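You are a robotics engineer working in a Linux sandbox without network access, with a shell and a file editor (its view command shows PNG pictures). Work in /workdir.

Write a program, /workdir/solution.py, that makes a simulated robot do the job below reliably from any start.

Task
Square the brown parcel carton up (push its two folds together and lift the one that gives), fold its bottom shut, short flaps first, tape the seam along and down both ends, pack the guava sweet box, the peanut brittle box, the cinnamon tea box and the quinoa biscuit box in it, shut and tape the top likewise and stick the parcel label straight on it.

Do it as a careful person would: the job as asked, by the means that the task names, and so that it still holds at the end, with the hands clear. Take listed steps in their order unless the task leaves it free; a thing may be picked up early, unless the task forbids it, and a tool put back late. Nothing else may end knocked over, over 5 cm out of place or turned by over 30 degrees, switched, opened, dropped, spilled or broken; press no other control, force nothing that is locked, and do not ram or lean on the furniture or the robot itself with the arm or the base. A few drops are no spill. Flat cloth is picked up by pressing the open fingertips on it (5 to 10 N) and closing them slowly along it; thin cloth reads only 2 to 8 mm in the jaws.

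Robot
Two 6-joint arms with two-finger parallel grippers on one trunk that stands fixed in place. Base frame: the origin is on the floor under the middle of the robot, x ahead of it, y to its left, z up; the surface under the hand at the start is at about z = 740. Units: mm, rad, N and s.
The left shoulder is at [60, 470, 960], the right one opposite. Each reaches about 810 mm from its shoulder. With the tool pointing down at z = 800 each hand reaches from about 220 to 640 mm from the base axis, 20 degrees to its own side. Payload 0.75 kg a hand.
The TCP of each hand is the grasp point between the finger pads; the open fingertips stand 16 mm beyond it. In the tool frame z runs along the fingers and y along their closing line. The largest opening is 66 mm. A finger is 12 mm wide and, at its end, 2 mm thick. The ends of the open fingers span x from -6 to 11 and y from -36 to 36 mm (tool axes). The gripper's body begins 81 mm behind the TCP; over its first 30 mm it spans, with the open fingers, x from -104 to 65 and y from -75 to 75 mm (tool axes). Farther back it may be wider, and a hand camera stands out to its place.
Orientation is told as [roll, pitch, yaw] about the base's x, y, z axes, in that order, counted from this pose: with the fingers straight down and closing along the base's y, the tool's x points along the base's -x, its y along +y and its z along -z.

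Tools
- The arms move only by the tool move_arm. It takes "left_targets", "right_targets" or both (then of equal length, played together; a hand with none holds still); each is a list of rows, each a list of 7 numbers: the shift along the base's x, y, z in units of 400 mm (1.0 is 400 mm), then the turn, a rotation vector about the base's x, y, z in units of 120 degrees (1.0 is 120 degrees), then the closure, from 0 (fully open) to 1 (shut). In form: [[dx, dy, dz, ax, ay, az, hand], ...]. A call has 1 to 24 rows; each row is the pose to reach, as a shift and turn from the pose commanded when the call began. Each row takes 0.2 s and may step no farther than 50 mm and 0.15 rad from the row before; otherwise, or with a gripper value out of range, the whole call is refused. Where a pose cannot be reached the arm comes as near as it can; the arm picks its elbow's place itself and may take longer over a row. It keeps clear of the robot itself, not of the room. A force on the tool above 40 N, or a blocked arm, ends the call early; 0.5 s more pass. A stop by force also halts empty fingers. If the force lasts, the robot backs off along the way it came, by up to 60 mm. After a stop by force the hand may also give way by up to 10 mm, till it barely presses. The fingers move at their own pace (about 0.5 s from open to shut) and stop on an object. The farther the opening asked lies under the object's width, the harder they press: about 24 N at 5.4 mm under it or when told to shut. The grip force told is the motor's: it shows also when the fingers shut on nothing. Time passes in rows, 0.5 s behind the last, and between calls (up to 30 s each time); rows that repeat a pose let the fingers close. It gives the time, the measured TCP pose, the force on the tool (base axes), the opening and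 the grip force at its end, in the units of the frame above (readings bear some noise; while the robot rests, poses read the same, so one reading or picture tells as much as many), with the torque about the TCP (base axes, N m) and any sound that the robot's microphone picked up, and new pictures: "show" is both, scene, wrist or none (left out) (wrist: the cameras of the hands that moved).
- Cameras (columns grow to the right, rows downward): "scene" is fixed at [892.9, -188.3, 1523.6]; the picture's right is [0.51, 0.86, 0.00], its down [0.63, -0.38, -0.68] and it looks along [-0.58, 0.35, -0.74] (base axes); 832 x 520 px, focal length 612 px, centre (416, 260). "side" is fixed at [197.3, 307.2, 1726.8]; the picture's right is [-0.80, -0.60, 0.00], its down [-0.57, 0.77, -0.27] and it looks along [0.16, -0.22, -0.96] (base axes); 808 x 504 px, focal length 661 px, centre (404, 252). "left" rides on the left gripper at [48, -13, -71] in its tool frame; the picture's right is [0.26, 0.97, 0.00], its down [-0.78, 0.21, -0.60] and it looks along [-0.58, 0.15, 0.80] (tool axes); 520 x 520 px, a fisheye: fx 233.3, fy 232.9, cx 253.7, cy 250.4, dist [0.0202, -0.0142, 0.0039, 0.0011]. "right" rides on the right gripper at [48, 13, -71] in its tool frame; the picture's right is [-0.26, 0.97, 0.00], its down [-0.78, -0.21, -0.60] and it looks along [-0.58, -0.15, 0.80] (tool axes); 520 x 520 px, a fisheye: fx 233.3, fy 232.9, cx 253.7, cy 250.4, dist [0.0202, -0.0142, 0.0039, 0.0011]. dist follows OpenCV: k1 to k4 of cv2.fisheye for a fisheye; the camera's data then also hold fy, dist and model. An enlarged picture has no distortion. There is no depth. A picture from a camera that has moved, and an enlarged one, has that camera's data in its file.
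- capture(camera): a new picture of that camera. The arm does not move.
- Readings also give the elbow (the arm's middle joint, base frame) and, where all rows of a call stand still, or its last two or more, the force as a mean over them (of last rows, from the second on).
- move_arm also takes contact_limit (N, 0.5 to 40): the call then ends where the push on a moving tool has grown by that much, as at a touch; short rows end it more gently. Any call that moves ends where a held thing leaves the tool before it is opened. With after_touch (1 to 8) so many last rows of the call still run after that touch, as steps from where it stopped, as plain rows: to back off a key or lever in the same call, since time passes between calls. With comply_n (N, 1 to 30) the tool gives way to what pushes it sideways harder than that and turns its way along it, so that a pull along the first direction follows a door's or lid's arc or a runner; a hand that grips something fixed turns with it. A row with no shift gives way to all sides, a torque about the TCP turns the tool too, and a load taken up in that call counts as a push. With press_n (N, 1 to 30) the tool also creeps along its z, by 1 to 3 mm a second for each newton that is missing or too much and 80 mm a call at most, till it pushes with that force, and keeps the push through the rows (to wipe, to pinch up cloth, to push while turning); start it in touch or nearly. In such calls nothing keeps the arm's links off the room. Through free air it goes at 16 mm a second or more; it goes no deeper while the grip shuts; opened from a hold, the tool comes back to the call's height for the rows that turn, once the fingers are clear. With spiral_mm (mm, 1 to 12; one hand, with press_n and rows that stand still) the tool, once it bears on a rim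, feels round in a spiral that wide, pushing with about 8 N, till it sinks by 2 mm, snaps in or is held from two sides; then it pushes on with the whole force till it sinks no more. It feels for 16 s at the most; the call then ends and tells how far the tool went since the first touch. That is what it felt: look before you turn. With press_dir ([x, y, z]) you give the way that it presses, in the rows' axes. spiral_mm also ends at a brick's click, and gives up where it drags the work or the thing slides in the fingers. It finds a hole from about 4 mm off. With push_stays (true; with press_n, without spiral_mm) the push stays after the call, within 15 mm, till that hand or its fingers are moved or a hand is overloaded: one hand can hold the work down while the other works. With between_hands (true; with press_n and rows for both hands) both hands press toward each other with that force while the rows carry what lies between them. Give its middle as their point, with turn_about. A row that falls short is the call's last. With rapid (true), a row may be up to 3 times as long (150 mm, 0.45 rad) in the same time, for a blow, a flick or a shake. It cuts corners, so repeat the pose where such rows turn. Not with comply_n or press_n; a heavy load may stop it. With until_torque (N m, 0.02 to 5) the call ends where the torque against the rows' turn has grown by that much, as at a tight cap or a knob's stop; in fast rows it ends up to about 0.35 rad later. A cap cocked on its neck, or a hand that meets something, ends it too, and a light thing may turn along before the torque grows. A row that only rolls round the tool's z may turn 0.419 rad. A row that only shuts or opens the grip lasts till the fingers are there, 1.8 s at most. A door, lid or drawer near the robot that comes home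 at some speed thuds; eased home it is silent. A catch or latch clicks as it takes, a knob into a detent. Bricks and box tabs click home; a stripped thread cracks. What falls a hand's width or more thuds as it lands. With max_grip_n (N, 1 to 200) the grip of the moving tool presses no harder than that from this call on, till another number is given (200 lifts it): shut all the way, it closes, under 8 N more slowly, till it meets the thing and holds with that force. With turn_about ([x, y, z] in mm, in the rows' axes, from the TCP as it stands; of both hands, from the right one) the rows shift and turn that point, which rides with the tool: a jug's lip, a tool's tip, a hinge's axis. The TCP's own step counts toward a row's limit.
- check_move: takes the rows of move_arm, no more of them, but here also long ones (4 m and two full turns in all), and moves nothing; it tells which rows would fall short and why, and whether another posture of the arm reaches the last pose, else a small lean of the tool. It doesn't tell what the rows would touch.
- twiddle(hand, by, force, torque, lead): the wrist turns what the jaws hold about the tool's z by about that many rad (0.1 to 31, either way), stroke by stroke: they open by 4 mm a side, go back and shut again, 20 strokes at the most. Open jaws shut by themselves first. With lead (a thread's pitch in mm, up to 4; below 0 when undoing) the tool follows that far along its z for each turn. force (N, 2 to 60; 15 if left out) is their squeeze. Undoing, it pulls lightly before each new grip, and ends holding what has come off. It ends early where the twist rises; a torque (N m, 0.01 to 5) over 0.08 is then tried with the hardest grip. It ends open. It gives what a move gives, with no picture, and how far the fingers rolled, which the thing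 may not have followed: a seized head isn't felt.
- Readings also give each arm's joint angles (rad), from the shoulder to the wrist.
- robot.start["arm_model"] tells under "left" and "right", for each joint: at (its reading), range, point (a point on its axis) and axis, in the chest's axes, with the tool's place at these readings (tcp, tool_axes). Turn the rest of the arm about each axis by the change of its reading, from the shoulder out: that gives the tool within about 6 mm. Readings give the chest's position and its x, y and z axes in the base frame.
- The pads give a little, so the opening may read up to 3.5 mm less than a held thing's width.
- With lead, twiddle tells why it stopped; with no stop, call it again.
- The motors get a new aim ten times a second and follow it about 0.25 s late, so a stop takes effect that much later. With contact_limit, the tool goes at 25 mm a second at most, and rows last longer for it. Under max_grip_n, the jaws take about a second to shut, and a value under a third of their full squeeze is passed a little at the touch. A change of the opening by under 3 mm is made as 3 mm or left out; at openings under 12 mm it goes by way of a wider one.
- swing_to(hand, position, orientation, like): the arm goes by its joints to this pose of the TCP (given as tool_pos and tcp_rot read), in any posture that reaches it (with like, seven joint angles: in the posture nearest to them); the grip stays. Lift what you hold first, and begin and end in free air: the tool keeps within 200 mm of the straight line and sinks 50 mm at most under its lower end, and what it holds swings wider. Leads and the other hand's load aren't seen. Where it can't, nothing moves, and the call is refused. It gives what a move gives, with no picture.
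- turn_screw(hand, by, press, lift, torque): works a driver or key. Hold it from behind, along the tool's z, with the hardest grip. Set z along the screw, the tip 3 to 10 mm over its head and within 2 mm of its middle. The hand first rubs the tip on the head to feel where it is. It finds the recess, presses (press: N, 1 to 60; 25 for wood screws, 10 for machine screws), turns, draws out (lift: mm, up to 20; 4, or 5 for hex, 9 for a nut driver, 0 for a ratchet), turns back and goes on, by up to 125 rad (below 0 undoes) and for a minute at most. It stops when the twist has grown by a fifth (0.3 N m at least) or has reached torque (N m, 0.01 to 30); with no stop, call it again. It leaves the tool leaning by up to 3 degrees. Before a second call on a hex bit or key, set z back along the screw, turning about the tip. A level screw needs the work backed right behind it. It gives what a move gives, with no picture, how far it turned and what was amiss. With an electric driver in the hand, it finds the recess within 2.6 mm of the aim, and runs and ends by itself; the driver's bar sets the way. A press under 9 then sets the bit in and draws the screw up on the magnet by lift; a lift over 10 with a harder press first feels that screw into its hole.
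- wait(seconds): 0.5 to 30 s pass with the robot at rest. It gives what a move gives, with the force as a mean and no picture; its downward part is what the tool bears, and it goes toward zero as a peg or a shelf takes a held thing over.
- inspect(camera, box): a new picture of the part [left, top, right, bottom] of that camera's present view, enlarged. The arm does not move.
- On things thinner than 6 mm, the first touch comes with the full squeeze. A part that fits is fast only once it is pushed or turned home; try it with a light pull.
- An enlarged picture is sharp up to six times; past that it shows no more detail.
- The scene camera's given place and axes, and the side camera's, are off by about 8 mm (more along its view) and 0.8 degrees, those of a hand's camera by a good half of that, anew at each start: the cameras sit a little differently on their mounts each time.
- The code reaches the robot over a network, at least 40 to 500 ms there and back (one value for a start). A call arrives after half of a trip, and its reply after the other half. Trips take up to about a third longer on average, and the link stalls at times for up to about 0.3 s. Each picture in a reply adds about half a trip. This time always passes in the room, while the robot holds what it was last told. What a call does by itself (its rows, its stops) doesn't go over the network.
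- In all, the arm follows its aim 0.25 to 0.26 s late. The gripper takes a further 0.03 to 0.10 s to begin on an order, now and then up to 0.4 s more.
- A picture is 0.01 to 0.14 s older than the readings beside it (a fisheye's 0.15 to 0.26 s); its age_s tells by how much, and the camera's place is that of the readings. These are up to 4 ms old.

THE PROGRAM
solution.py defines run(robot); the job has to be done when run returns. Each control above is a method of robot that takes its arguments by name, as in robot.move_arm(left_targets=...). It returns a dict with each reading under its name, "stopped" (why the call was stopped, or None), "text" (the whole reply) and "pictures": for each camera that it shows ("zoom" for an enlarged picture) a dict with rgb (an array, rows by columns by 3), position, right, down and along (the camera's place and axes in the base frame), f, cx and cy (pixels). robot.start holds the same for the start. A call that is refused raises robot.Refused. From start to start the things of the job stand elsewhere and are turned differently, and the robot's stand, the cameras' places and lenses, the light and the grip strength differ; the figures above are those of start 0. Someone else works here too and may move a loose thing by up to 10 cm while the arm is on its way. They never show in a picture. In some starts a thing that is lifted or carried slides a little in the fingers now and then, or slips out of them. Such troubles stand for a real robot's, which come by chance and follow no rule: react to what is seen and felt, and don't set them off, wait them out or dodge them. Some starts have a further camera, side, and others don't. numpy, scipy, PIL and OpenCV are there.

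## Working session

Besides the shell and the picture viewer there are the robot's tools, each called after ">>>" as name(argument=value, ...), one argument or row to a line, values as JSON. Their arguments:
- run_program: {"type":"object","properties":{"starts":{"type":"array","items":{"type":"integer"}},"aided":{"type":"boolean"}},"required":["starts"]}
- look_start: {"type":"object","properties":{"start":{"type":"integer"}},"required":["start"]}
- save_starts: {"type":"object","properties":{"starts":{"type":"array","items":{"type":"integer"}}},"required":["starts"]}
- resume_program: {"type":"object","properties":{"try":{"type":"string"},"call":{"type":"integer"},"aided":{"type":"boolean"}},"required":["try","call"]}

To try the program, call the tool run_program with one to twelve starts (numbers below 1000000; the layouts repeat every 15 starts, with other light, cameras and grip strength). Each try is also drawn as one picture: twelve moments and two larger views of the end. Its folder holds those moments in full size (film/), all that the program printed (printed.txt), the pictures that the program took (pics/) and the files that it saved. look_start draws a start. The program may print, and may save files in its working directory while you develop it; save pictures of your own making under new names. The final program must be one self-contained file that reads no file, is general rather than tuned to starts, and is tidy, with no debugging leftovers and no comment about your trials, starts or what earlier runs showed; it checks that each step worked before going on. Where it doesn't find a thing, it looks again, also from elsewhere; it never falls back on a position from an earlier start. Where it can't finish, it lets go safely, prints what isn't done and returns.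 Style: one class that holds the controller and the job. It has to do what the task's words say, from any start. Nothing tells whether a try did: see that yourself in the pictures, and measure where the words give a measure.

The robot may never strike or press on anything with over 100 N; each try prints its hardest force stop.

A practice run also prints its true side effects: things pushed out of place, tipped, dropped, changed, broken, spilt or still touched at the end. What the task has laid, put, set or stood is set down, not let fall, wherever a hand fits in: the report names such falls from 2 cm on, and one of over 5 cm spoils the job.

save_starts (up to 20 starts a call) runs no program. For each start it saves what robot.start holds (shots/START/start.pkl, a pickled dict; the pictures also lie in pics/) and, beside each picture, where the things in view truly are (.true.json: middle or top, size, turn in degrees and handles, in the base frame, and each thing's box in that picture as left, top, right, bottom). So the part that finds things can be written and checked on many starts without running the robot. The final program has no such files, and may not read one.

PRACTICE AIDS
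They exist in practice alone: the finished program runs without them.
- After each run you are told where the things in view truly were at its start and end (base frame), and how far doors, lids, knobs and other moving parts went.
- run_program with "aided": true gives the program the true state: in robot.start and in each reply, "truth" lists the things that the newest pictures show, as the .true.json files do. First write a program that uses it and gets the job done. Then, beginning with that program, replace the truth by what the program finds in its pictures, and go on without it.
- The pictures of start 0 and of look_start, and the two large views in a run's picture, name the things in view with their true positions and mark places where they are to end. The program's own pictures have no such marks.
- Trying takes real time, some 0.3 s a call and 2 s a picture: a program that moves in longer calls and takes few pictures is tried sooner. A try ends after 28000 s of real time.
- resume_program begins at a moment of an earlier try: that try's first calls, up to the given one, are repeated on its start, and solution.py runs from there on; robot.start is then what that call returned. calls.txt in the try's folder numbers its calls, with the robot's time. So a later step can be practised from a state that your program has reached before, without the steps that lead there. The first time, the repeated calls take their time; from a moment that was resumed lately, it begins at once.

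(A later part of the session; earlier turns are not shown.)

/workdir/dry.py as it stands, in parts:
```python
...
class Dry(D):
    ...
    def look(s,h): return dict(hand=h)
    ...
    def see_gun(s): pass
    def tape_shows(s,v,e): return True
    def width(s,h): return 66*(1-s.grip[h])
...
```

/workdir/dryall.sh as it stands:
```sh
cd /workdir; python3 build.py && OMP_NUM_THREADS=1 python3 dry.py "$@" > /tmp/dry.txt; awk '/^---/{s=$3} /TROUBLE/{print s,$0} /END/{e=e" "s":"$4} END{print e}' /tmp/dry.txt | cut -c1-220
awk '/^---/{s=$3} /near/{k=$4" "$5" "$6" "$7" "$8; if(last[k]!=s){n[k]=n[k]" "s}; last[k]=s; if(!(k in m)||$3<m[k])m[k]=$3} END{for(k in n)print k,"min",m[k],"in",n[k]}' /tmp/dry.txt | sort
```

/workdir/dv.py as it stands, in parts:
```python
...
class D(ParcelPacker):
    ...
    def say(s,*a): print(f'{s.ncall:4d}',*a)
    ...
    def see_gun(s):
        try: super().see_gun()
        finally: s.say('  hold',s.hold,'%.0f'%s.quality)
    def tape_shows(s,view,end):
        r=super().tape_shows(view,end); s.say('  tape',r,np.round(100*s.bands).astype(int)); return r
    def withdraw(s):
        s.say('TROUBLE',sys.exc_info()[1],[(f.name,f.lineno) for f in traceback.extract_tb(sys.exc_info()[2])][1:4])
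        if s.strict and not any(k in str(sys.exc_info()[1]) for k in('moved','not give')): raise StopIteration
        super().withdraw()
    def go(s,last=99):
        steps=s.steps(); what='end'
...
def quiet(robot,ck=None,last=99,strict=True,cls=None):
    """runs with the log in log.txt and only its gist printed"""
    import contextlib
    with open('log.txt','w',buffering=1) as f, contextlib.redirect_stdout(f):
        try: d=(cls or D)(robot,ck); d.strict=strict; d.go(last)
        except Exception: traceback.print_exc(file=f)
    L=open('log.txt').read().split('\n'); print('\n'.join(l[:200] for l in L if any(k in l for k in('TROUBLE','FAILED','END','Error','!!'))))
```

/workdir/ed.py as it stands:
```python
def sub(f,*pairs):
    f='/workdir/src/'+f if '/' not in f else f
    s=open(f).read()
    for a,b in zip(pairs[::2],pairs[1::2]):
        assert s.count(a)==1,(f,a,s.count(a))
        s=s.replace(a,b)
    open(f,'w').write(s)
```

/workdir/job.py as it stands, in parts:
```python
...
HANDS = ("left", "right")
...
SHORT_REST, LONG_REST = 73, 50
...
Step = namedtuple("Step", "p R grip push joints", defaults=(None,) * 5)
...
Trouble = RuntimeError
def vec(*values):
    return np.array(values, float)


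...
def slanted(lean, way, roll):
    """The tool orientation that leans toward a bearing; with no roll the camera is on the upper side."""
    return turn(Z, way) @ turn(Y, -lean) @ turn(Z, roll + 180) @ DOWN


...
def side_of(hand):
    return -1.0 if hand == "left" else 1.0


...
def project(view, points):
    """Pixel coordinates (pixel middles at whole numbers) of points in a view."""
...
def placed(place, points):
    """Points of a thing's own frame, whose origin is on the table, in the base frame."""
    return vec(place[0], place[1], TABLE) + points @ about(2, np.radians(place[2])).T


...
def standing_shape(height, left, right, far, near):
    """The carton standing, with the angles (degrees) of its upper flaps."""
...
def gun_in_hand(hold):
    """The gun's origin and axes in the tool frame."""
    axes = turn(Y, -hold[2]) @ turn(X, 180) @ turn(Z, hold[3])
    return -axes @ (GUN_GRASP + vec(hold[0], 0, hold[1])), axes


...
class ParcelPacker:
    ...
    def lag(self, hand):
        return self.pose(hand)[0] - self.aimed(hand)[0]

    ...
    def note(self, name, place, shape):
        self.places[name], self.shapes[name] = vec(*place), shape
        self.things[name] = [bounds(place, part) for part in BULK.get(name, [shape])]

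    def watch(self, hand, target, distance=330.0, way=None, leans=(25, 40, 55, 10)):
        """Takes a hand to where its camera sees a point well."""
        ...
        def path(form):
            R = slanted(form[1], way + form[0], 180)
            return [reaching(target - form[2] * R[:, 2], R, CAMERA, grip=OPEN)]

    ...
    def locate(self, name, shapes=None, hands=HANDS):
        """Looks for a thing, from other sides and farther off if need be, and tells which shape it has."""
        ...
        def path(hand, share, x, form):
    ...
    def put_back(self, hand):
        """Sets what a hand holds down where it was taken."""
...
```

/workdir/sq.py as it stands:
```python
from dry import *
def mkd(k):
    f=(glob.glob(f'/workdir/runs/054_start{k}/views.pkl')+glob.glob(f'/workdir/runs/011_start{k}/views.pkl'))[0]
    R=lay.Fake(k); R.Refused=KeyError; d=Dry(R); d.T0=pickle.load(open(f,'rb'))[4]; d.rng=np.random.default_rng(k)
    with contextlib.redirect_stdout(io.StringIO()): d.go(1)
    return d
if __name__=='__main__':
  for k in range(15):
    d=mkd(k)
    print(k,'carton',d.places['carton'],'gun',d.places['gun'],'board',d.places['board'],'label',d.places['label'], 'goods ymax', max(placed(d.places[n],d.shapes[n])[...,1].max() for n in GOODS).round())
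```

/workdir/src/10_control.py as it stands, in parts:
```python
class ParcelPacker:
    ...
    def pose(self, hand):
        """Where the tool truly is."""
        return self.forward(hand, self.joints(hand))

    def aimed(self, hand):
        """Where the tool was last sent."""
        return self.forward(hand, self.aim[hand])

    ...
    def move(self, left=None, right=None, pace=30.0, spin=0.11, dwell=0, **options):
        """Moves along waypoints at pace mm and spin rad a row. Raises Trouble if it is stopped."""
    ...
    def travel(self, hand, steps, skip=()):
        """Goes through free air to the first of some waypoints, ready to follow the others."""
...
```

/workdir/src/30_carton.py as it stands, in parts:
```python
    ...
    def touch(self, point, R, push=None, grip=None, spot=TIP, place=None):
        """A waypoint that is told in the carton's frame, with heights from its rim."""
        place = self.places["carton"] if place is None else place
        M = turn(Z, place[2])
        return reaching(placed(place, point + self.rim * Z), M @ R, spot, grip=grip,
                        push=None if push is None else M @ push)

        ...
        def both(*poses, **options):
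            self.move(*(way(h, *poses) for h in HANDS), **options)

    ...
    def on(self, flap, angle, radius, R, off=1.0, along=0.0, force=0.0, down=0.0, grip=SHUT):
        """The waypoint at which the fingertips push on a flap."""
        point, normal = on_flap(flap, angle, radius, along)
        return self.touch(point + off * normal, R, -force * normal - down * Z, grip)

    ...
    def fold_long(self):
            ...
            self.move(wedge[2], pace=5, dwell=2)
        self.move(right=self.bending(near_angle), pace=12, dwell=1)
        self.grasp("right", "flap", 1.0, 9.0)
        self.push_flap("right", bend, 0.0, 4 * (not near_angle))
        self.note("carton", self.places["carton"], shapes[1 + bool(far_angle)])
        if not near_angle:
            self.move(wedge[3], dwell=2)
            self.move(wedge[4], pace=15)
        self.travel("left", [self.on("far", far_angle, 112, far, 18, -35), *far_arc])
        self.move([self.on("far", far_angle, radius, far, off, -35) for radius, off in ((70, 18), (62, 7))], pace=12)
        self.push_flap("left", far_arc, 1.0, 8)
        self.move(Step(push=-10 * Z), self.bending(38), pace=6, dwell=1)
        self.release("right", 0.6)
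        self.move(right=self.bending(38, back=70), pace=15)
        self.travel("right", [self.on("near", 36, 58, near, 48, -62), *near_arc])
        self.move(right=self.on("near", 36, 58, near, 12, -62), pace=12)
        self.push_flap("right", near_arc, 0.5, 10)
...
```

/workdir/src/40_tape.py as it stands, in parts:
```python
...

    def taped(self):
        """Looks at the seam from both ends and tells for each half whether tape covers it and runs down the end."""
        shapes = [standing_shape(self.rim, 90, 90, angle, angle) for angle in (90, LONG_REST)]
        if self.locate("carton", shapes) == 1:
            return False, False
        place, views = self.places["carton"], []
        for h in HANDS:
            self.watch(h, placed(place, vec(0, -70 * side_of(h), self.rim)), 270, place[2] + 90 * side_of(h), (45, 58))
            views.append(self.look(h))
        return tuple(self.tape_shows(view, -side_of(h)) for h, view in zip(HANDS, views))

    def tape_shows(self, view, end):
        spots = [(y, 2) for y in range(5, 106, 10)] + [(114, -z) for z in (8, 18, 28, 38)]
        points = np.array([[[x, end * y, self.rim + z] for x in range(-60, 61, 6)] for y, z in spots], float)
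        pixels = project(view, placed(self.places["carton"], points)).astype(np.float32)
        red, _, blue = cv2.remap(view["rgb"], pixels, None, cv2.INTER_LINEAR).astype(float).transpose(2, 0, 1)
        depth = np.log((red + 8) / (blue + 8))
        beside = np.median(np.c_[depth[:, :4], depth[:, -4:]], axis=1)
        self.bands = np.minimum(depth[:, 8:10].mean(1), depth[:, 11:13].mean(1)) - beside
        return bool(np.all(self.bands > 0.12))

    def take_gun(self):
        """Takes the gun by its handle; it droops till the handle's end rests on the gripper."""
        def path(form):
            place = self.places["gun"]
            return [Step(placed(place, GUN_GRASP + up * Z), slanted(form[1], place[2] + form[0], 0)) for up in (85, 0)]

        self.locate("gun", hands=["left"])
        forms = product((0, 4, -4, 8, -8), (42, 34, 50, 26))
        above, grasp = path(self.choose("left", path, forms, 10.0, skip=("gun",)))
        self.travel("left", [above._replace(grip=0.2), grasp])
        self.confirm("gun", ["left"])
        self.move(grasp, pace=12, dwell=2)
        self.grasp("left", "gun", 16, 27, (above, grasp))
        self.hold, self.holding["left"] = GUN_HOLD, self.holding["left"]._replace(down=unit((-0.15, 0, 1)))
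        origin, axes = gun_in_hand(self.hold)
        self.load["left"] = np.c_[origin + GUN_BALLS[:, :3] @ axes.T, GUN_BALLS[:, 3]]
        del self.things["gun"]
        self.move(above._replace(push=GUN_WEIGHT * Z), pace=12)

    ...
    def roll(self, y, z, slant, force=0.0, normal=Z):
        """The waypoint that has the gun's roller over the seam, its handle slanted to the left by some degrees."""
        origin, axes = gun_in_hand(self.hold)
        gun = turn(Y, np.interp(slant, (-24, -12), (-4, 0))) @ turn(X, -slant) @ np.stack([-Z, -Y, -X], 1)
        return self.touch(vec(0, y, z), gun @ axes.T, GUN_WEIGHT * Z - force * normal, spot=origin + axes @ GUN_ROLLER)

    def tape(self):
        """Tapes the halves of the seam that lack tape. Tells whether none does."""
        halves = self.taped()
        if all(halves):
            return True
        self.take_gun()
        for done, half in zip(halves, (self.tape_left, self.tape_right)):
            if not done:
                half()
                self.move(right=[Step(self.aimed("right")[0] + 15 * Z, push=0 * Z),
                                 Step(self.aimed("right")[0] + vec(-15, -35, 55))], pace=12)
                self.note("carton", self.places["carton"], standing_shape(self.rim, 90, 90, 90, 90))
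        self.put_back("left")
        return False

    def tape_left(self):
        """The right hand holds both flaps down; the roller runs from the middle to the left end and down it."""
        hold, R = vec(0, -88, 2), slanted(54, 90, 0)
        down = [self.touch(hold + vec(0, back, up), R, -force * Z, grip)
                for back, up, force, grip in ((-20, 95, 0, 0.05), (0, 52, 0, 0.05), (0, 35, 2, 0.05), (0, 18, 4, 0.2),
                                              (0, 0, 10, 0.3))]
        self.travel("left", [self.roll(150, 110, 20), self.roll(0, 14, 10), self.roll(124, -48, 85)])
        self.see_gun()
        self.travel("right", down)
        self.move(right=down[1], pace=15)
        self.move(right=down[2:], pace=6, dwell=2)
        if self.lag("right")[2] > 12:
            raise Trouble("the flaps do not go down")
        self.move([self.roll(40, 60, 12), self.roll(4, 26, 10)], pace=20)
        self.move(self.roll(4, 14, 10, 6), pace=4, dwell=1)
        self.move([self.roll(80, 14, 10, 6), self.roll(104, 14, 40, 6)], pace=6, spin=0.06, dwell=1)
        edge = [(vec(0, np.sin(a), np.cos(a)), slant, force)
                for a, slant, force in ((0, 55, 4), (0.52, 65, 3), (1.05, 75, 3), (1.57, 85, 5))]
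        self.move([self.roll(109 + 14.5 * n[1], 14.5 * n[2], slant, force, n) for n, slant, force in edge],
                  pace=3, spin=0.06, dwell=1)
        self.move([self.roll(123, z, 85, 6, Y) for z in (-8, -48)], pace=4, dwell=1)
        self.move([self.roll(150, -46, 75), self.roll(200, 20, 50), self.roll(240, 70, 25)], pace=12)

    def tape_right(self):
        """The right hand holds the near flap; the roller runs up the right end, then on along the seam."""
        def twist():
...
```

View /workdir/v/m.png

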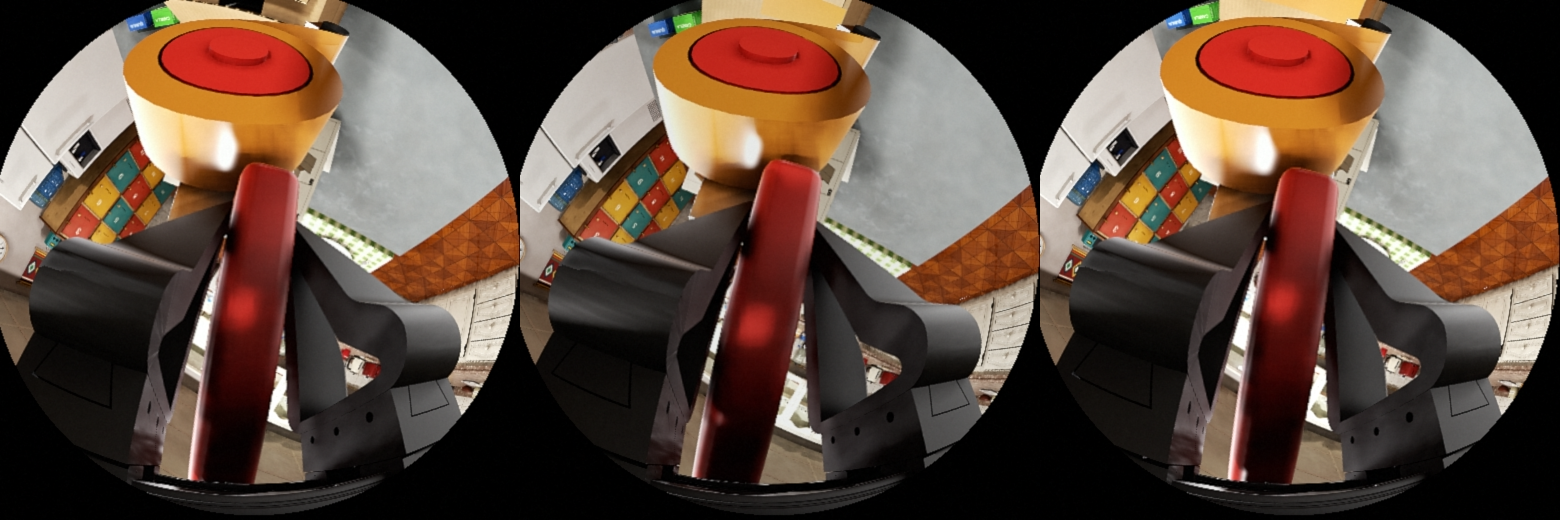

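```bash
cd /workdir && python - <<'E'
s=open('src/40_tape.py').read()
i=s.index('    def taped('); j=s.index('    def take_gun(')
s=s[:i]+'''    def taped(self):
        """Looks at the seam from both ends and tells whether tape covers it and runs down both."""
        shapes = [standing_shape(self.rim, 90, 90, angle, angle) for angle in (90, LONG_REST)]
        if self.locate("carton", shapes) == 1:
            return False
        place, top, ends = self.places["carton"], [], []
        for h in HANDS:
            end = -side_of(h)
            self.watch(h, placed(place, vec(0, 70 * end, self.rim)), 270, place[2] - 90 * end, (45, 58))
            view = self.look(h)
            top.append(self.tape_shows(view, [(y, 2) for y in range(-100, 101, 10)]))
            ends.append(self.tape_shows(view, [(114 * end, -z) for z in (10, 18, 26, 34)]))
        return bool(np.any(top, axis=0).all() and np.all(ends))

    def tape_shows(self, view, spots):
        """For some spots of the seam, whether a band there is deeper in colour than the card, or glares."""
        points = np.array([[[x, y, self.rim + z] for x in range(-60, 61, 6)] for y, z in spots], float)
        pixels = project(view, placed(self.places["carton"], points)).astype(np.float32)
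        red, _, blue = cv2.remap(view["rgb"], pixels, None, cv2.INTER_LINEAR).astype(float).transpose(2, 0, 1)
        depth = np.log((red + 8) / (blue + 8))
        depth -= np.median(np.c_[depth[:, :4], depth[:, -4:]], axis=1)[:, None]
        self.bands = np.minimum(np.abs(depth[:, 8:10].mean(1)), np.abs(depth[:, 11:13].mean(1)))
        return self.bands > 0.1

'''+s[j:]
i=s.index('    def tape(self)')
s=s[:i]+'''    def tape(self):
        """Runs one strip from the left end over the seam to the right end. Tells whether the tape is on."""
        if self.taped():
            return True
        self.take_gun()
        self.travel("left", [self.roll(200, 70, 30), self.roll(124, -48, 85), self.roll(0, 14, 10), self.roll(-134, -46, -24)])
        self.see_gun()
        self.tape_left()
        self.tape_right()
        self.put_back("left")
        return False

    def lift_off(self):
        """The right hand, which has held the top down, lets go."""
        p = self.aimed("right")[0]
        self.move(right=[Step(p + 15 * Z, push=0 * Z), Step(p + vec(-15, -35, 55))], pace=12)

    def tape_left(self):
        """The right hand holds both flaps down; the roller runs up the left end and on to the middle."""
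        hold, R = vec(0, -88, 2), slanted(54, 90, 0)
        down = [self.touch(hold + vec(0, back, up), R, -force * Z, grip)
                for back, up, force, grip in ((-20, 95, 0, 0.05), (0, 52, 0, 0.05), (0, 35, 2, 0.05), (0, 18, 4, 0.2),
                                              (0, 0, 12, 0.3))]
        self.travel("right", down)
        self.move(right=down[1], pace=15)
        self.move(right=down[2:], pace=6, dwell=2)
        if self.lag("right")[2] > 12:
            raise Trouble("the flaps do not go down")
        self.move([self.roll(175, 0, 60), self.roll(145, -46, 85)], pace=20, dwell=1)
        self.see_gun()
        self.move([self.roll(128, -46, 85), self.roll(123, -46, 85, 6, Y)], pace=4, dwell=2)
        self.move(self.roll(123, 0, 85, 6, Y), pace=4, dwell=1)
        self.move([self.roll(134, 4, 85), self.roll(128, 24, 60), self.roll(102, 24, 30)], pace=12, dwell=1)
        self.move(self.roll(102, 14, 30, 6), pace=4, dwell=2)
        self.move([self.roll(70, 14, 10, 6), self.roll(-5, 14, 10, 6)], pace=8, spin=0.06, dwell=1)
        self.note("carton", self.places["carton"], standing_shape(self.rim, 90, 90, 90, 90))
        self.lift_off()

    def tape_right(self):
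        """The right hand holds the near flap; the roller runs on along the seam, then up the right end."""
        def twist():
            return vec(*self.reading["left_wrist_torque"]) @ self.pose("left")[1][:, 2]

        hold, R = vec(-58, -75, 2), slanted(58, 48, 20)
        down = [self.touch(hold + vec(back, back, up), R, -force * Z, 0.7)
                for back, up, force in ((-15, 50, 0), (0, 12, 0), (0, 0, 12))]
        self.travel("right", down)
        self.move(right=down[1:], pace=7, dwell=2)
        self.move(self.roll(-102, 14, 10, 6), pace=8, dwell=2)
        self.move([self.roll(-104, 26, 5), self.roll(-135, 22, -12)], pace=8, dwell=1)
        self.see_gun()
        self.move([self.roll(-140, -13, -24), self.roll(-134, -46, -24)], pace=12, dwell=1)
        free, y = twist(), -110.0
        self.move(self.roll(y, -46, -24, 8, -Y), pace=3, dwell=1)
        for z in (-46, -46, -34, -22, -10, 0):
            y += np.clip(3.5 * (5 - (free - twist()) / 0.1), -4, 6)
            self.move(self.roll(y, z, -24, 8, -Y), pace=3, dwell=1)
        self.move([self.roll(-132, 2, -24), self.roll(-122, 30, -10)], pace=6)
        self.move([self.roll(-40, 50, 5), self.roll(120, 70, 20), self.roll(220, 70, 25)], pace=20)
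        self.lift_off()
'''
open('src/40_tape.py','w').write(s)
from ed import sub
sub('30_carton.py','self.on("far", far_angle, 112, far, 18, -35)','self.on("far", far_angle, 104, far, 14, -35)')
sub('/workdir/dv.py','''    def tape_shows(s,view,end):
        r=super().tape_shows(view,end); s.say('  tape',r,np.round(100*s.bands).astype(int)); return r''','''    def tape_shows(s,view,end):
        r=super().tape_shows(view,end); s.say('  tape',r.all(),*np.round(100*s.bands).astype(int)); return r
    def gun_error(s):
        g=s.T.get('red tape gun')
        if not g: return '?'
        p,R=s.pose('left'); o,a=gun_in_hand(s.hold); c,h=((R@a).T@(vec(*t)-p-R@o)-m for t,m in((g['centre'],vec(86.5,17,29)),(g['handles'][0],vec(0,0,29))))
        return f'handle {h} centre {c}\'''',"s.say('  hold',s.hold,'%.0f'%s.quality)","s.say('  hold',s.hold,'%.0f'%s.quality,s.gun_error())")
sub('/workdir/dry.py','def tape_shows(s,v,e): return True','def tape_shows(s,v,e): return np.ones(len(e),bool)')
E
JIT=6 LAST=8 bash dryall.sh
```

```text
 0:8 1:8 2:8 3:8 4:8 5:8 6:8 7:8 8:8 9:8 10:8 11:8 12:8 13:8 14:8
background left fold_long 1225  min 4 in  1 6 9 11 14
background left put_back 1534  min -37 in  9
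background left take_gun 1282  min -37 in  9
background left travel 631  min -37 in  9
gun left push_folds 1025  min 1 in  2
gun left push_folds 1026  min 0 in  2
peanut brittle box right both min 7 in  9
peanut brittle box right feel_table min -1 in  9
peanut brittle box right settle min 7 in  9
reach left fold_long 1225  min 8 in  11
reach left stand_up 1075  min 6 in  4 5
reach left travel 631  min 5 in  6 11 14
shoulder left slide 991  min -5 in  7
```

```bash
cd /workdir && cat > solution.py <<'E'
import sys; sys.path.insert(0,'/workdir')
from dv import *
def run(robot): quiet(robot)
E
python sq.py 2>/dev/null | cut -c1-150
```

```text
0 carton [452.4 220.5  33.8] gun [365. 578.  -2.] board [ 389.  -116.5   88. ] label [548. -21.  -6.] goods ymax -18.0
1 carton [449.5 281.6  -0.7] gun [392.7 602.1   8. ] board [395. -61.  76.] label [562.   5. -12.] goods ymax 49.0
2 carton [382.2 232.5  -3.5] gun [362.8 558.5   1. ] board [ 395.5 -103.    89. ] label [536. -27.  -1.] goods ymax -7.0
3 carton [479.1 174.6 -12.2] gun [486.5 559.   13. ] board [ 446. -201.  -88.] label [618. -75. -27.] goods ymax -106.0
4 carton [461.4 252.2 -19.1] gun [415.5 596.5   3. ] board [409.  -71.8 -84. ] label [576.   3.   8.] goods ymax 25.0
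5 carton [452.3 313.   17.3] gun [357.3 636.5   5. ] board [371.5 -64.8  81. ] label [544.  32.  13.] goods ymax 40.0
6 carton [406.  254.6  31.3] gun [379.5 562.5   3. ] board [ 356. -195.   11.] label [529. -78.   0.] goods ymax -112.0
7 carton [421.8 207.3  38.3] gun [352.5 563.    0. ] board [ 346.  -195.5   72. ] label [526. -71.   9.] goods ymax -84.0
8 carton [485.6 203.9 -29.8] gun [451.2 515.6  14. ] board [ 449. -149.   69.] label [646. -82.   2.] goods ymax -35.0
9 carton [470.9 184.3   4. ] gun [417.2 528.1  -6. ] board [ 412.  -140.5   86. ] label [584. -68.   0.] goods ymax -40.0
10 carton [535.4 228.8  -5.9] gun [479.7 563.8  19. ] board [ 462.8 -102.2  -85. ] label [624. -91.  16.] goods ymax -6.0
11 carton [375.  219.    2.1] gun [370.  605.4 -14. ] board [ 372.5 -109.   -89. ] label [533. -31. -20.] goods ymax -14.0
12 carton [518.8 242.   -7.2] gun [439.5 559.   13. ] board [ 449.8 -116.5  -76. ] label [650. -76.  15.] goods ymax -10.0
13 carton [451.6 160.8 -25. ] gun [438.9 520.4  12. ] board [ 406.  -253.5   88. ] label [ 593. -101.    6.] goods ymax -155.0
14 carton [430.3 189.    2.3] gun [387.9 549.    4. ] board [ 381.  -143.8  -85. ] label [597. -66.  23.] goods ymax -45.0
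```

>>> run_program(
  starts=[0,3,4,10,13],
  aided=true,
)

```text
start 0: the program ran to its end; ended at 1423 s after 501 calls; force stops 0; side effects: none; picture: runs/074_start0/film.png
truly, at the start (base frame, mm): guava sweet box middle [348.0, -59.0, 768.0], turned -92.0 degrees; brown parcel carton inside top [374.0, 258.0, 818.0], turned -56.0 degrees; peanut brittle box middle [344.0, -171.0, 766.0], turned -92.0 degrees; cinnamon tea box middle [434.0, -62.0, 769.0], turned -92.0 degrees; quinoa biscuit box middle [430.0, -174.0, 767.0], turned -92.0 degrees; parcel label middle [548.0, -21.0, 815.0], turned -96.0 degrees; brown parcel carton left top flap middle [462.0, 359.0, 748.0], turned to 0.0 degrees (shut 90.0, open 0.0); brown parcel carton left wall middle [391.0, 312.0, 748.0], turned to 2.0 degrees (shut 90.0, open 0.0); brown parcel carton front top flap middle [485.0, 332.0, 742.0], turned to 0.0 degrees (shut 90.0, open 0.0); goods board middle [389.0, -116.0, 744.0], turned -92.0 degrees; brown parcel carton left bottom flap middle [321.0, 265.0, 748.0], turned to 0.0 degrees (shut 90.0, open 0.0); brown parcel carton front bottom flap middle [337.0, 234.0, 742.0], turned to 0.0 degrees (shut 90.0, open 0.0); brown parcel carton back top flap middle [568.0, 207.0, 751.0], turned to 0.0 degrees (shut 90.0, open 0.0); brown parcel carton back wall middle [494.0, 158.0, 751.0], turned to 178.0 degrees (shut 90.0, open 0.0); red tape gun middle [452.0, 592.0, 769.0], turned -2.0 degrees; brown parcel carton back bottom flap middle [420.0, 109.0, 751.0], turned to 0.0 degrees (shut 90.0, open 0.0)
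truly, at the end (base frame, mm): brown parcel carton middle [344.0, 277.0, 866.0], turned -101.0 degrees; guava sweet box middle [348.0, -59.0, 768.0], turned -92.0 degrees; brown parcel carton inside top [419.0, 263.0, 911.0], turned -101.0 degrees; peanut brittle box middle [344.0, -171.0, 766.0], turned -92.0 degrees; cinnamon tea box middle [434.0, -62.0, 769.0], turned -92.0 degrees; quinoa biscuit box middle [430.0, -174.0, 767.0], turned -92.0 degrees; parcel label middle [548.0, -21.0, 815.0], turned -96.0 degrees; brown parcel carton right bottom flap middle [406.0, 188.0, 913.0], turned to 90.0 degrees (shut 90.0, open 0.0); red tape gun middle [463.0, 598.0, 769.0], turned -4.0 degrees; brown parcel carton right wall middle [398.0, 150.0, 866.0], turned to 87.9 degrees (shut 90.0, open 0.0); brown parcel carton front bottom flap middle [382.0, 270.0, 917.0], turned to 90.3 degrees (shut 90.0, open 0.0); brown parcel carton back bottom flap middle [456.0, 250.0, 917.0], turned to 90.2 degrees (shut 90.0, open 0.0); brown parcel carton right top flap middle [398.0, 151.0, 782.0], turned to 0.1 degrees (shut 90.0, open 0.0); brown parcel carton left wall middle [441.0, 370.0, 866.0], turned to 87.9 degrees (shut 90.0, open 0.0); brown parcel carton left bottom flap middle [432.0, 333.0, 913.0], turned to 90.0 degrees (shut 90.0, open 0.0); brown parcel carton back wall middle [494.0, 243.0, 866.0], turned to 92.1 degrees (shut 90.0, open 0.0)
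truly, parts that move: brown parcel carton left top flap turns from 90 (shut) to 0 (open) degrees: 0 at the start, 0 to 0 on the way, 0 at the end; brown parcel carton left wall turns from 90 (shut) to 0 (open) degrees: 2 at the start, 2 to 135 on the way, 87.9 at the end; brown parcel carton front top flap turns from 90 (shut) to 0 (open) degrees: 0 at the start, -0.5 to 1.7 on the way, -0.1 at the end; brown parcel carton left bottom flap turns from 90 (shut) to 0 (open) degrees: 0 at the start, 0 to 141.3 on the way, 90 at the end; brown parcel carton front bottom flap turns from 90 (shut) to 0 (open) degrees: 0 at the start, -1 to 90.3 on the way, 90.3 at the end; brown parcel carton back top flap turns from 90 (shut) to 0 (open) degrees: 0 at the start, -0.4 to 3.7 on the way, 0.9 at the end; brown parcel carton back wall turns from 90 (shut) to 0 (open) degrees: 178 at the start, 45 to 178 on the way, 92.1 at the end; brown parcel carton back bottom flap turns from 90 (shut) to 0 (open) degrees: 0 at the start, -3.9 to 90.3 on the way, 90.2 at the end
 501 FAILED tape the bottom it does not come out right
 501 END stage 7 t=1423

start 3: the program ran to its end; ended at 1203 s after 480 calls; force stops 0; side effects: none; picture: runs/074_start3/film.png
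truly, at the start (base frame, mm): brown parcel carton middle [495.0, 248.0, 742.0], turned -102.0 degrees; guava sweet box middle [401.0, -147.0, 768.0], turned -88.0 degrees; brown parcel carton inside top [451.0, 257.0, 818.0], turned -102.0 degrees; peanut brittle box middle [405.0, -259.0, 766.0], turned -88.0 degrees; cinnamon tea box middle [487.0, -143.0, 769.0], turned -88.0 degrees; quinoa biscuit box middle [491.0, -255.0, 767.0], turned -88.0 degrees; parcel label middle [618.0, -75.0, 815.0], turned -117.0 degrees; brown parcel carton back bottom flap middle [376.0, 120.0, 751.0], turned to 0.0 degrees (shut 90.0, open 0.0); brown parcel carton front bottom flap middle [408.0, 267.0, 742.0], turned to 0.0 degrees (shut 90.0, open 0.0); brown parcel carton left bottom flap middle [419.0, 300.0, 748.0], turned to 0.0 degrees (shut 90.0, open 0.0); brown parcel carton right bottom flap middle [373.0, 85.0, 744.0], turned to -0.0 degrees (shut 90.0, open 0.0); brown parcel carton back wall middle [463.0, 101.0, 751.0], turned to 178.0 degrees (shut 90.0, open 0.0); brown parcel carton left wall middle [502.0, 282.0, 748.0], turned to 2.0 degrees (shut 90.0, open 0.0); goods board middle [446.0, -201.0, 744.0], turned -88.0 degrees; brown parcel carton back top flap middle [550.0, 83.0, 751.0], turned to 0.0 degrees (shut 90.0, open 0.0); brown parcel carton front top flap middle [582.0, 229.0, 742.0], turned to 0.0 degrees (shut 90.0, open 0.0)
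truly, at the end (base frame, mm): brown parcel carton middle [341.0, 272.0, 866.0], turned -101.0 degrees; guava sweet box middle [401.0, -147.0, 768.0], turned -88.0 degrees; brown parcel carton inside top [416.0, 257.0, 911.0], turned -101.0 degrees; peanut brittle box middle [405.0, -259.0, 766.0], turned -88.0 degrees; cinnamon tea box middle [487.0, -143.0, 769.0], turned -88.0 degrees; quinoa biscuit box middle [491.0, -255.0, 767.0], turned -88.0 degrees; parcel label middle [618.0, -75.0, 815.0], turned -117.0 degrees; brown parcel carton right bottom flap middle [402.0, 183.0, 913.0], turned to 90.0 degrees (shut 90.0, open 0.0); red tape gun middle [579.0, 609.0, 769.0], turned 19.0 degrees; brown parcel carton right wall middle [394.0, 145.0, 866.0], turned to 88.7 degrees (shut 90.0, open 0.0); brown parcel carton front bottom flap middle [379.0, 264.0, 917.0], turned to 90.3 degrees (shut 90.0, open 0.0); brown parcel carton back bottom flap middle [454.0, 246.0, 917.0], turned to 90.3 degrees (shut 90.0, open 0.0); brown parcel carton right top flap middle [394.0, 146.0, 782.0], turned to -0.0 degrees (shut 90.0, open 0.0); brown parcel carton left bottom flap middle [430.0, 327.0, 913.0], turned to 90.0 degrees (shut 90.0, open 0.0); brown parcel carton back wall middle [491.0, 238.0, 866.0], turned to 91.3 degrees (shut 90.0, open 0.0); brown parcel carton left wall middle [439.0, 365.0, 866.0], turned to 88.7 degrees (shut 90.0, open 0.0)
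truly, parts that move: brown parcel carton back bottom flap turns from 90 (shut) to 0 (open) degrees: 0 at the start, -6.3 to 90.3 on the way, 90.3 at the end; brown parcel carton front bottom flap turns from 90 (shut) to 0 (open) degrees: 0 at the start, 0 to 90.3 on the way, 90.3 at the end; brown parcel carton left bottom flap turns from 90 (shut) to 0 (open) degrees: 0 at the start, 0 to 142.6 on the way, 90 at the end; brown parcel carton right bottom flap turns from 90 (shut) to 0 (open) degrees: -0 at the start, -0 to 143.1 on the way, 90 at the end; brown parcel carton back wall turns from 90 (shut) to 0 (open) degrees: 178 at the start, 45 to 178 on the way, 91.3 at the end; brown parcel carton left wall turns from 90 (shut) to 0 (open) degrees: 2 at the start, 2 to 135 on the way, 88.7 at the end; brown parcel carton back top flap turns from 90 (shut) to 0 (open) degrees: 0 at the start, 0 to 2.8 on the way, 1.2 at the end; brown parcel carton front top flap turns from 90 (shut) to 0 (open) degrees: 0 at the start, -0.3 to 2 on the way, 0 at the end
 480 FAILED tape the bottom it does not come out right
 480 END stage 7 t=1203

start 4: the program ran to its end; ended at 1188 s after 470 calls; force stops 0; side effects: none; picture: runs/074_start4/film.png
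truly, at the start (base frame, mm): guava sweet box middle [361.0, -20.0, 768.0], turned -84.0 degrees; brown parcel carton inside top [444.0, 338.0, 818.0], turned -109.0 degrees; peanut brittle box middle [372.0, -132.0, 766.0], turned -84.0 degrees; cinnamon tea box middle [446.0, -12.0, 769.0], turned -84.0 degrees; quinoa biscuit box middle [457.0, -123.0, 767.0], turned -84.0 degrees; parcel label middle [576.0, 3.0, 815.0], turned -82.0 degrees; brown parcel carton left bottom flap middle [417.0, 384.0, 748.0], turned to 0.0 degrees (shut 90.0, open 0.0); brown parcel carton front bottom flap middle [402.0, 352.0, 742.0], turned to 0.0 degrees (shut 90.0, open 0.0); brown parcel carton left wall middle [497.0, 356.0, 748.0], turned to 2.0 degrees (shut 90.0, open 0.0); brown parcel carton left top flap middle [578.0, 328.0, 748.0], turned to 0.0 degrees (shut 90.0, open 0.0); brown parcel carton front top flap middle [570.0, 294.0, 742.0], turned to 0.0 degrees (shut 90.0, open 0.0); red tape gun middle [501.0, 618.0, 769.0], turned 3.0 degrees; brown parcel carton back bottom flap middle [353.0, 210.0, 751.0], turned to 0.0 degrees (shut 90.0, open 0.0); brown parcel carton back wall middle [437.0, 181.0, 751.0], turned to 178.0 degrees (shut 90.0, open 0.0); goods board middle [409.0, -72.0, 744.0], turned -84.0 degrees; brown parcel carton right bottom flap middle [345.0, 176.0, 744.0], turned to -0.0 degrees (shut 90.0, open 0.0)
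truly, at the end (base frame, mm): brown parcel carton middle [348.0, 276.0, 866.0], turned -97.0 degrees; guava sweet box middle [361.0, -20.0, 768.0], turned -84.0 degrees; brown parcel carton inside top [424.0, 266.0, 911.0], turned -97.0 degrees; peanut brittle box middle [372.0, -132.0, 766.0], turned -84.0 degrees; cinnamon tea box middle [446.0, -12.0, 769.0], turned -84.0 degrees; quinoa biscuit box middle [457.0, -123.0, 767.0], turned -84.0 degrees; parcel label middle [576.0, 3.0, 815.0], turned -82.0 degrees; brown parcel carton right bottom flap middle [416.0, 191.0, 913.0], turned to 90.0 degrees (shut 90.0, open 0.0); red tape gun middle [516.0, 610.0, 769.0], turned -1.0 degrees; brown parcel carton right wall middle [410.0, 153.0, 866.0], turned to 88.1 degrees (shut 90.0, open 0.0); brown parcel carton front bottom flap middle [386.0, 271.0, 917.0], turned to 90.3 degrees (shut 90.0, open 0.0); brown parcel carton back bottom flap middle [462.0, 257.0, 917.0], turned to 90.2 degrees (shut 90.0, open 0.0); brown parcel carton right top flap middle [410.0, 153.0, 782.0], turned to -0.0 degrees (shut 90.0, open 0.0); brown parcel carton left wall middle [438.0, 375.0, 866.0], turned to 88.1 degrees (shut 90.0, open 0.0); brown parcel carton left bottom flap middle [432.0, 337.0, 913.0], turned to 90.0 degrees (shut 90.0, open 0.0); brown parcel carton back wall middle [500.0, 252.0, 866.0], turned to 91.9 degrees (shut 90.0, open 0.0)
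truly, parts that move: brown parcel carton left bottom flap turns from 90 (shut) to 0 (open) degrees: 0 at the start, 0 to 141.3 on the way, 90 at the end; brown parcel carton front bottom flap turns from 90 (shut) to 0 (open) degrees: 0 at the start, 0 to 90.3 on the way, 90.3 at the end; brown parcel carton left wall turns from 90 (shut) to 0 (open) degrees: 2 at the start, 2 to 135 on the way, 88.1 at the end; brown parcel carton left top flap turns from 90 (shut) to 0 (open) degrees: 0 at the start, 0 to 0 on the way, -0 at the end; brown parcel carton front top flap turns from 90 (shut) to 0 (open) degrees: 0 at the start, -0.9 to 1.1 on the way, 0 at the end; brown parcel carton back bottom flap turns from 90 (shut) to 0 (open) degrees: 0 at the start, -5.3 to 90.3 on the way, 90.2 at the end; brown parcel carton back wall turns from 90 (shut) to 0 (open) degrees: 178 at the start, 45 to 178 on the way, 91.9 at the end; brown parcel carton right bottom flap turns from 90 (shut) to 0 (open) degrees: -0 at the start, -0 to 143.8 on the way, 90 at the end
 470 FAILED tape the bottom it does not come out right
 470 END stage 7 t=1188

start 10: the program ran to its end; ended at 912 s after 379 calls; force stops 0; side effects: parcel gun is still touched; picture: runs/074_start10/film.png
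truly, at the start (base frame, mm): guava sweet box middle [415.0, -50.0, 768.0], turned -85.0 degrees; brown parcel carton inside top [499.0, 308.0, 818.0], turned -96.0 degrees; peanut brittle box middle [425.0, -162.0, 766.0], turned -85.0 degrees; cinnamon tea box middle [501.0, -43.0, 769.0], turned -85.0 degrees; quinoa biscuit box middle [510.0, -154.0, 767.0], turned -85.0 degrees; parcel label middle [624.0, -91.0, 815.0], turned -74.0 degrees; brown parcel carton front bottom flap middle [455.0, 313.0, 742.0], turned to 0.0 degrees (shut 90.0, open 0.0); brown parcel carton left bottom flap middle [462.0, 347.0, 748.0], turned to 0.0 degrees (shut 90.0, open 0.0); brown parcel carton back bottom flap middle [439.0, 163.0, 751.0], turned to 0.0 degrees (shut 90.0, open 0.0); brown parcel carton right bottom flap middle [440.0, 128.0, 744.0], turned to -0.0 degrees (shut 90.0, open 0.0); brown parcel carton left wall middle [547.0, 338.0, 748.0], turned to 2.0 degrees (shut 90.0, open 0.0); brown parcel carton back wall middle [528.0, 154.0, 751.0], turned to 178.0 degrees (shut 90.0, open 0.0); brown parcel carton right wall middle [524.0, 119.0, 744.0], turned to 2.0 degrees (shut 90.0, open 0.0); brown parcel carton left top flap middle [631.0, 330.0, 748.0], turned to 0.0 degrees (shut 90.0, open 0.0); brown parcel carton front top flap middle [631.0, 294.0, 742.0], turned to 0.0 degrees (shut 90.0, open 0.0); brown parcel carton back top flap middle [616.0, 145.0, 751.0], turned to 0.0 degrees (shut 90.0, open 0.0)
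truly, at the end (base frame, mm): brown parcel carton middle [348.0, 285.0, 866.0], turned -95.0 degrees; guava sweet box middle [415.0, -50.0, 768.0], turned -85.0 degrees; brown parcel carton inside top [424.0, 278.0, 911.0], turned -95.0 degrees; peanut brittle box middle [425.0, -162.0, 766.0], turned -85.0 degrees; cinnamon tea box middle [501.0, -43.0, 769.0], turned -85.0 degrees; quinoa biscuit box middle [510.0, -154.0, 767.0], turned -85.0 degrees; parcel label middle [624.0, -91.0, 815.0], turned -74.0 degrees; red tape gun middle [456.0, 510.0, 1137.0], turned -87.0 degrees; brown parcel carton right bottom flap middle [418.0, 203.0, 913.0], turned to 90.0 degrees (shut 90.0, open 0.0); brown parcel carton right wall middle [414.0, 165.0, 866.0], turned to 88.6 degrees (shut 90.0, open 0.0); brown parcel carton back bottom flap middle [462.0, 272.0, 917.0], turned to 90.2 degrees (shut 90.0, open 0.0); brown parcel carton front bottom flap middle [386.0, 282.0, 917.0], turned to 90.3 degrees (shut 90.0, open 0.0); brown parcel carton back wall middle [500.0, 268.0, 866.0], turned to 91.4 degrees (shut 90.0, open 0.0); brown parcel carton right top flap middle [414.0, 165.0, 782.0], turned to -0.0 degrees (shut 90.0, open 0.0); brown parcel carton left bottom flap middle [430.0, 350.0, 913.0], turned to 89.9 degrees (shut 90.0, open 0.0); brown parcel carton left wall middle [434.0, 388.0, 866.0], turned to 88.6 degrees (shut 90.0, open 0.0)
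truly, parts that move: brown parcel carton front bottom flap turns from 90 (shut) to 0 (open) degrees: 0 at the start, 0 to 90.3 on the way, 90.3 at the end; brown parcel carton left bottom flap turns from 90 (shut) to 0 (open) degrees: 0 at the start, 0 to 139.9 on the way, 89.9 at the end; brown parcel carton back bottom flap turns from 90 (shut) to 0 (open) degrees: 0 at the start, -5.6 to 90.3 on the way, 90.2 at the end; brown parcel carton right bottom flap turns from 90 (shut) to 0 (open) degrees: -0 at the start, -0.1 to 142.7 on the way, 90 at the end; brown parcel carton left wall turns from 90 (shut) to 0 (open) degrees: 2 at the start, 2 to 135 on the way, 88.6 at the end; brown parcel carton back wall turns from 90 (shut) to 0 (open) degrees: 178 at the start, 45 to 178 on the way, 91.4 at the end; brown parcel carton right wall turns from 90 (shut) to 0 (open) degrees: 2 at the start, 2 to 135 on the way, 88.6 at the end; brown parcel carton left top flap turns from 90 (shut) to 0 (open) degrees: 0 at the start, 0 to 0 on the way, -0 at the end
 379 TROUBLE the right hand cannot reach [ 415.  157. 1021.] [('tape', 1312), ('tape_left', 1328), ('travel', 631)]
 379 FAILED tape the bottom 
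 379 END stage 7 t=912

start 13: the program ran to its end; ended at 1355 s after 540 calls; force stops 0; side effects: parcel left is still touched; parcel left top is still touched; picture: runs/074_start13/film.png
truly, at the start (base frame, mm): guava sweet box middle [447.0, -311.0, 768.0], turned 88.0 degrees; brown parcel carton inside top [443.0, 248.0, 818.0], turned -115.0 degrees; peanut brittle box middle [451.0, -199.0, 766.0], turned 88.0 degrees; cinnamon tea box middle [361.0, -308.0, 769.0], turned 88.0 degrees; quinoa biscuit box middle [365.0, -196.0, 767.0], turned 88.0 degrees; parcel label middle [593.0, -101.0, 815.0], turned -84.0 degrees; brown parcel carton back bottom flap middle [339.0, 131.0, 751.0], turned to 0.0 degrees (shut 90.0, open 0.0); brown parcel carton right bottom flap middle [328.0, 97.0, 744.0], turned to -0.0 degrees (shut 90.0, open 0.0); goods board middle [406.0, -253.0, 744.0], turned 88.0 degrees; brown parcel carton back wall middle [420.0, 93.0, 751.0], turned to 178.0 degrees (shut 90.0, open 0.0); brown parcel carton right wall middle [405.0, 61.0, 744.0], turned to 2.0 degrees (shut 90.0, open 0.0); brown parcel carton front bottom flap middle [403.0, 266.0, 742.0], turned to 0.0 degrees (shut 90.0, open 0.0); brown parcel carton back top flap middle [500.0, 55.0, 751.0], turned to 0.0 degrees (shut 90.0, open 0.0); brown parcel carton left bottom flap middle [421.0, 297.0, 748.0], turned to 0.0 degrees (shut 90.0, open 0.0); brown parcel carton right top flap middle [482.0, 25.0, 744.0], turned to -0.0 degrees (shut 90.0, open 0.0); brown parcel carton left wall middle [498.0, 261.0, 748.0], turned to 2.0 degrees (shut 90.0, open 0.0)
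truly, at the end (base frame, mm): brown parcel carton middle [491.0, 247.0, 792.0], turned -101.0 degrees; guava sweet box middle [465.0, 299.0, 766.0], turned 77.0 degrees; brown parcel carton inside top [415.0, 262.0, 748.0], turned -101.0 degrees; peanut brittle box middle [446.0, 212.0, 765.0], turned 82.0 degrees; cinnamon tea box middle [391.0, 320.0, 767.0], turned 80.0 degrees; quinoa biscuit box middle [368.0, 229.0, 765.0], turned 75.0 degrees; parcel label middle [593.0, -101.0, 815.0], turned -84.0 degrees; brown parcel carton left top flap middle [432.0, 343.0, 813.0], turned to 132.7 degrees (shut 90.0, open 0.0); brown parcel carton left wall middle [436.0, 370.0, 792.0], turned to 89.0 degrees (shut 90.0, open 0.0); brown parcel carton left bottom flap middle [430.0, 333.0, 745.0], turned to 89.7 degrees (shut 90.0, open 0.0); brown parcel carton front top flap middle [492.0, 247.0, 881.0], turned to -1.4 degrees (shut 90.0, open 0.0); brown parcel carton front bottom flap middle [453.0, 254.0, 742.0], turned to 90.0 degrees (shut 90.0, open 0.0); brown parcel carton back bottom flap middle [377.0, 267.0, 742.0], turned to 90.0 degrees (shut 90.0, open 0.0); brown parcel carton back wall middle [339.0, 274.0, 792.0], turned to 91.1 degrees (shut 90.0, open 0.0); brown parcel carton back top flap middle [339.0, 274.0, 881.0], turned to -1.3 degrees (shut 90.0, open 0.0); brown parcel carton right top flap middle [399.0, 179.0, 865.0], turned to 48.1 degrees (shut 90.0, open 0.0)
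truly, parts that move: brown parcel carton back bottom flap turns from 90 (shut) to 0 (open) degrees: 0 at the start, -5.3 to 90.3 on the way, 90 at the end; brown parcel carton right bottom flap turns from 90 (shut) to 0 (open) degrees: -0 at the start, -0 to 140.9 on the way, 89.7 at the end; brown parcel carton back wall turns from 90 (shut) to 0 (open) degrees: 178 at the start, 45 to 178 on the way, 91.1 at the end; brown parcel carton right wall turns from 90 (shut) to 0 (open) degrees: 2 at the start, 2 to 135 on the way, 89 at the end; brown parcel carton front bottom flap turns from 90 (shut) to 0 (open) degrees: 0 at the start, -0.1 to 90.3 on the way, 90 at the end; brown parcel carton back top flap turns from 90 (shut) to 0 (open) degrees: 0 at the start, -1.3 to 3.6 on the way, -1.3 at the end; brown parcel carton left bottom flap turns from 90 (shut) to 0 (open) degrees: 0 at the start, 0 to 142.2 on the way, 89.7 at the end; brown parcel carton right top flap turns from 90 (shut) to 0 (open) degrees: -0 at the start, -0 to 93.8 on the way, 48.1 at the end
 288 TROUBLE the guava sweet box has moved [('<lambda>', 1573), ('pack', 1422), ('hand_over', 1446)]
 341 TROUBLE the peanut brittle box has moved [('<lambda>', 1573), ('pack', 1422), ('hand_over', 1446)]
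 395 TROUBLE the cinnamon tea box has moved [('<lambda>', 1573), ('pack', 1422), ('hand_over', 1446)]
 407 TROUBLE the cinnamon tea box has moved [('<lambda>', 1573), ('pack', 1422), ('hand_over', 1446)]
 419 TROUBLE the cinnamon tea box has moved [('<lambda>', 1573), ('pack', 1422), ('hand_over', 1446)]
 540 !! stopped in row 9 (left hand): the held thing left the tool; the commanded pose is now the measured one
 540 TROUBLE a move was cut short (stopped in row 9 (left hand): the held thing left the tool; the commanded pose is now the measured one) [('<lambda>', 1566), ('crease_short', 1176), ('move', 472)]
 540 FAILED crease the top's left flap 
 540 END stage 15 t=1355
```

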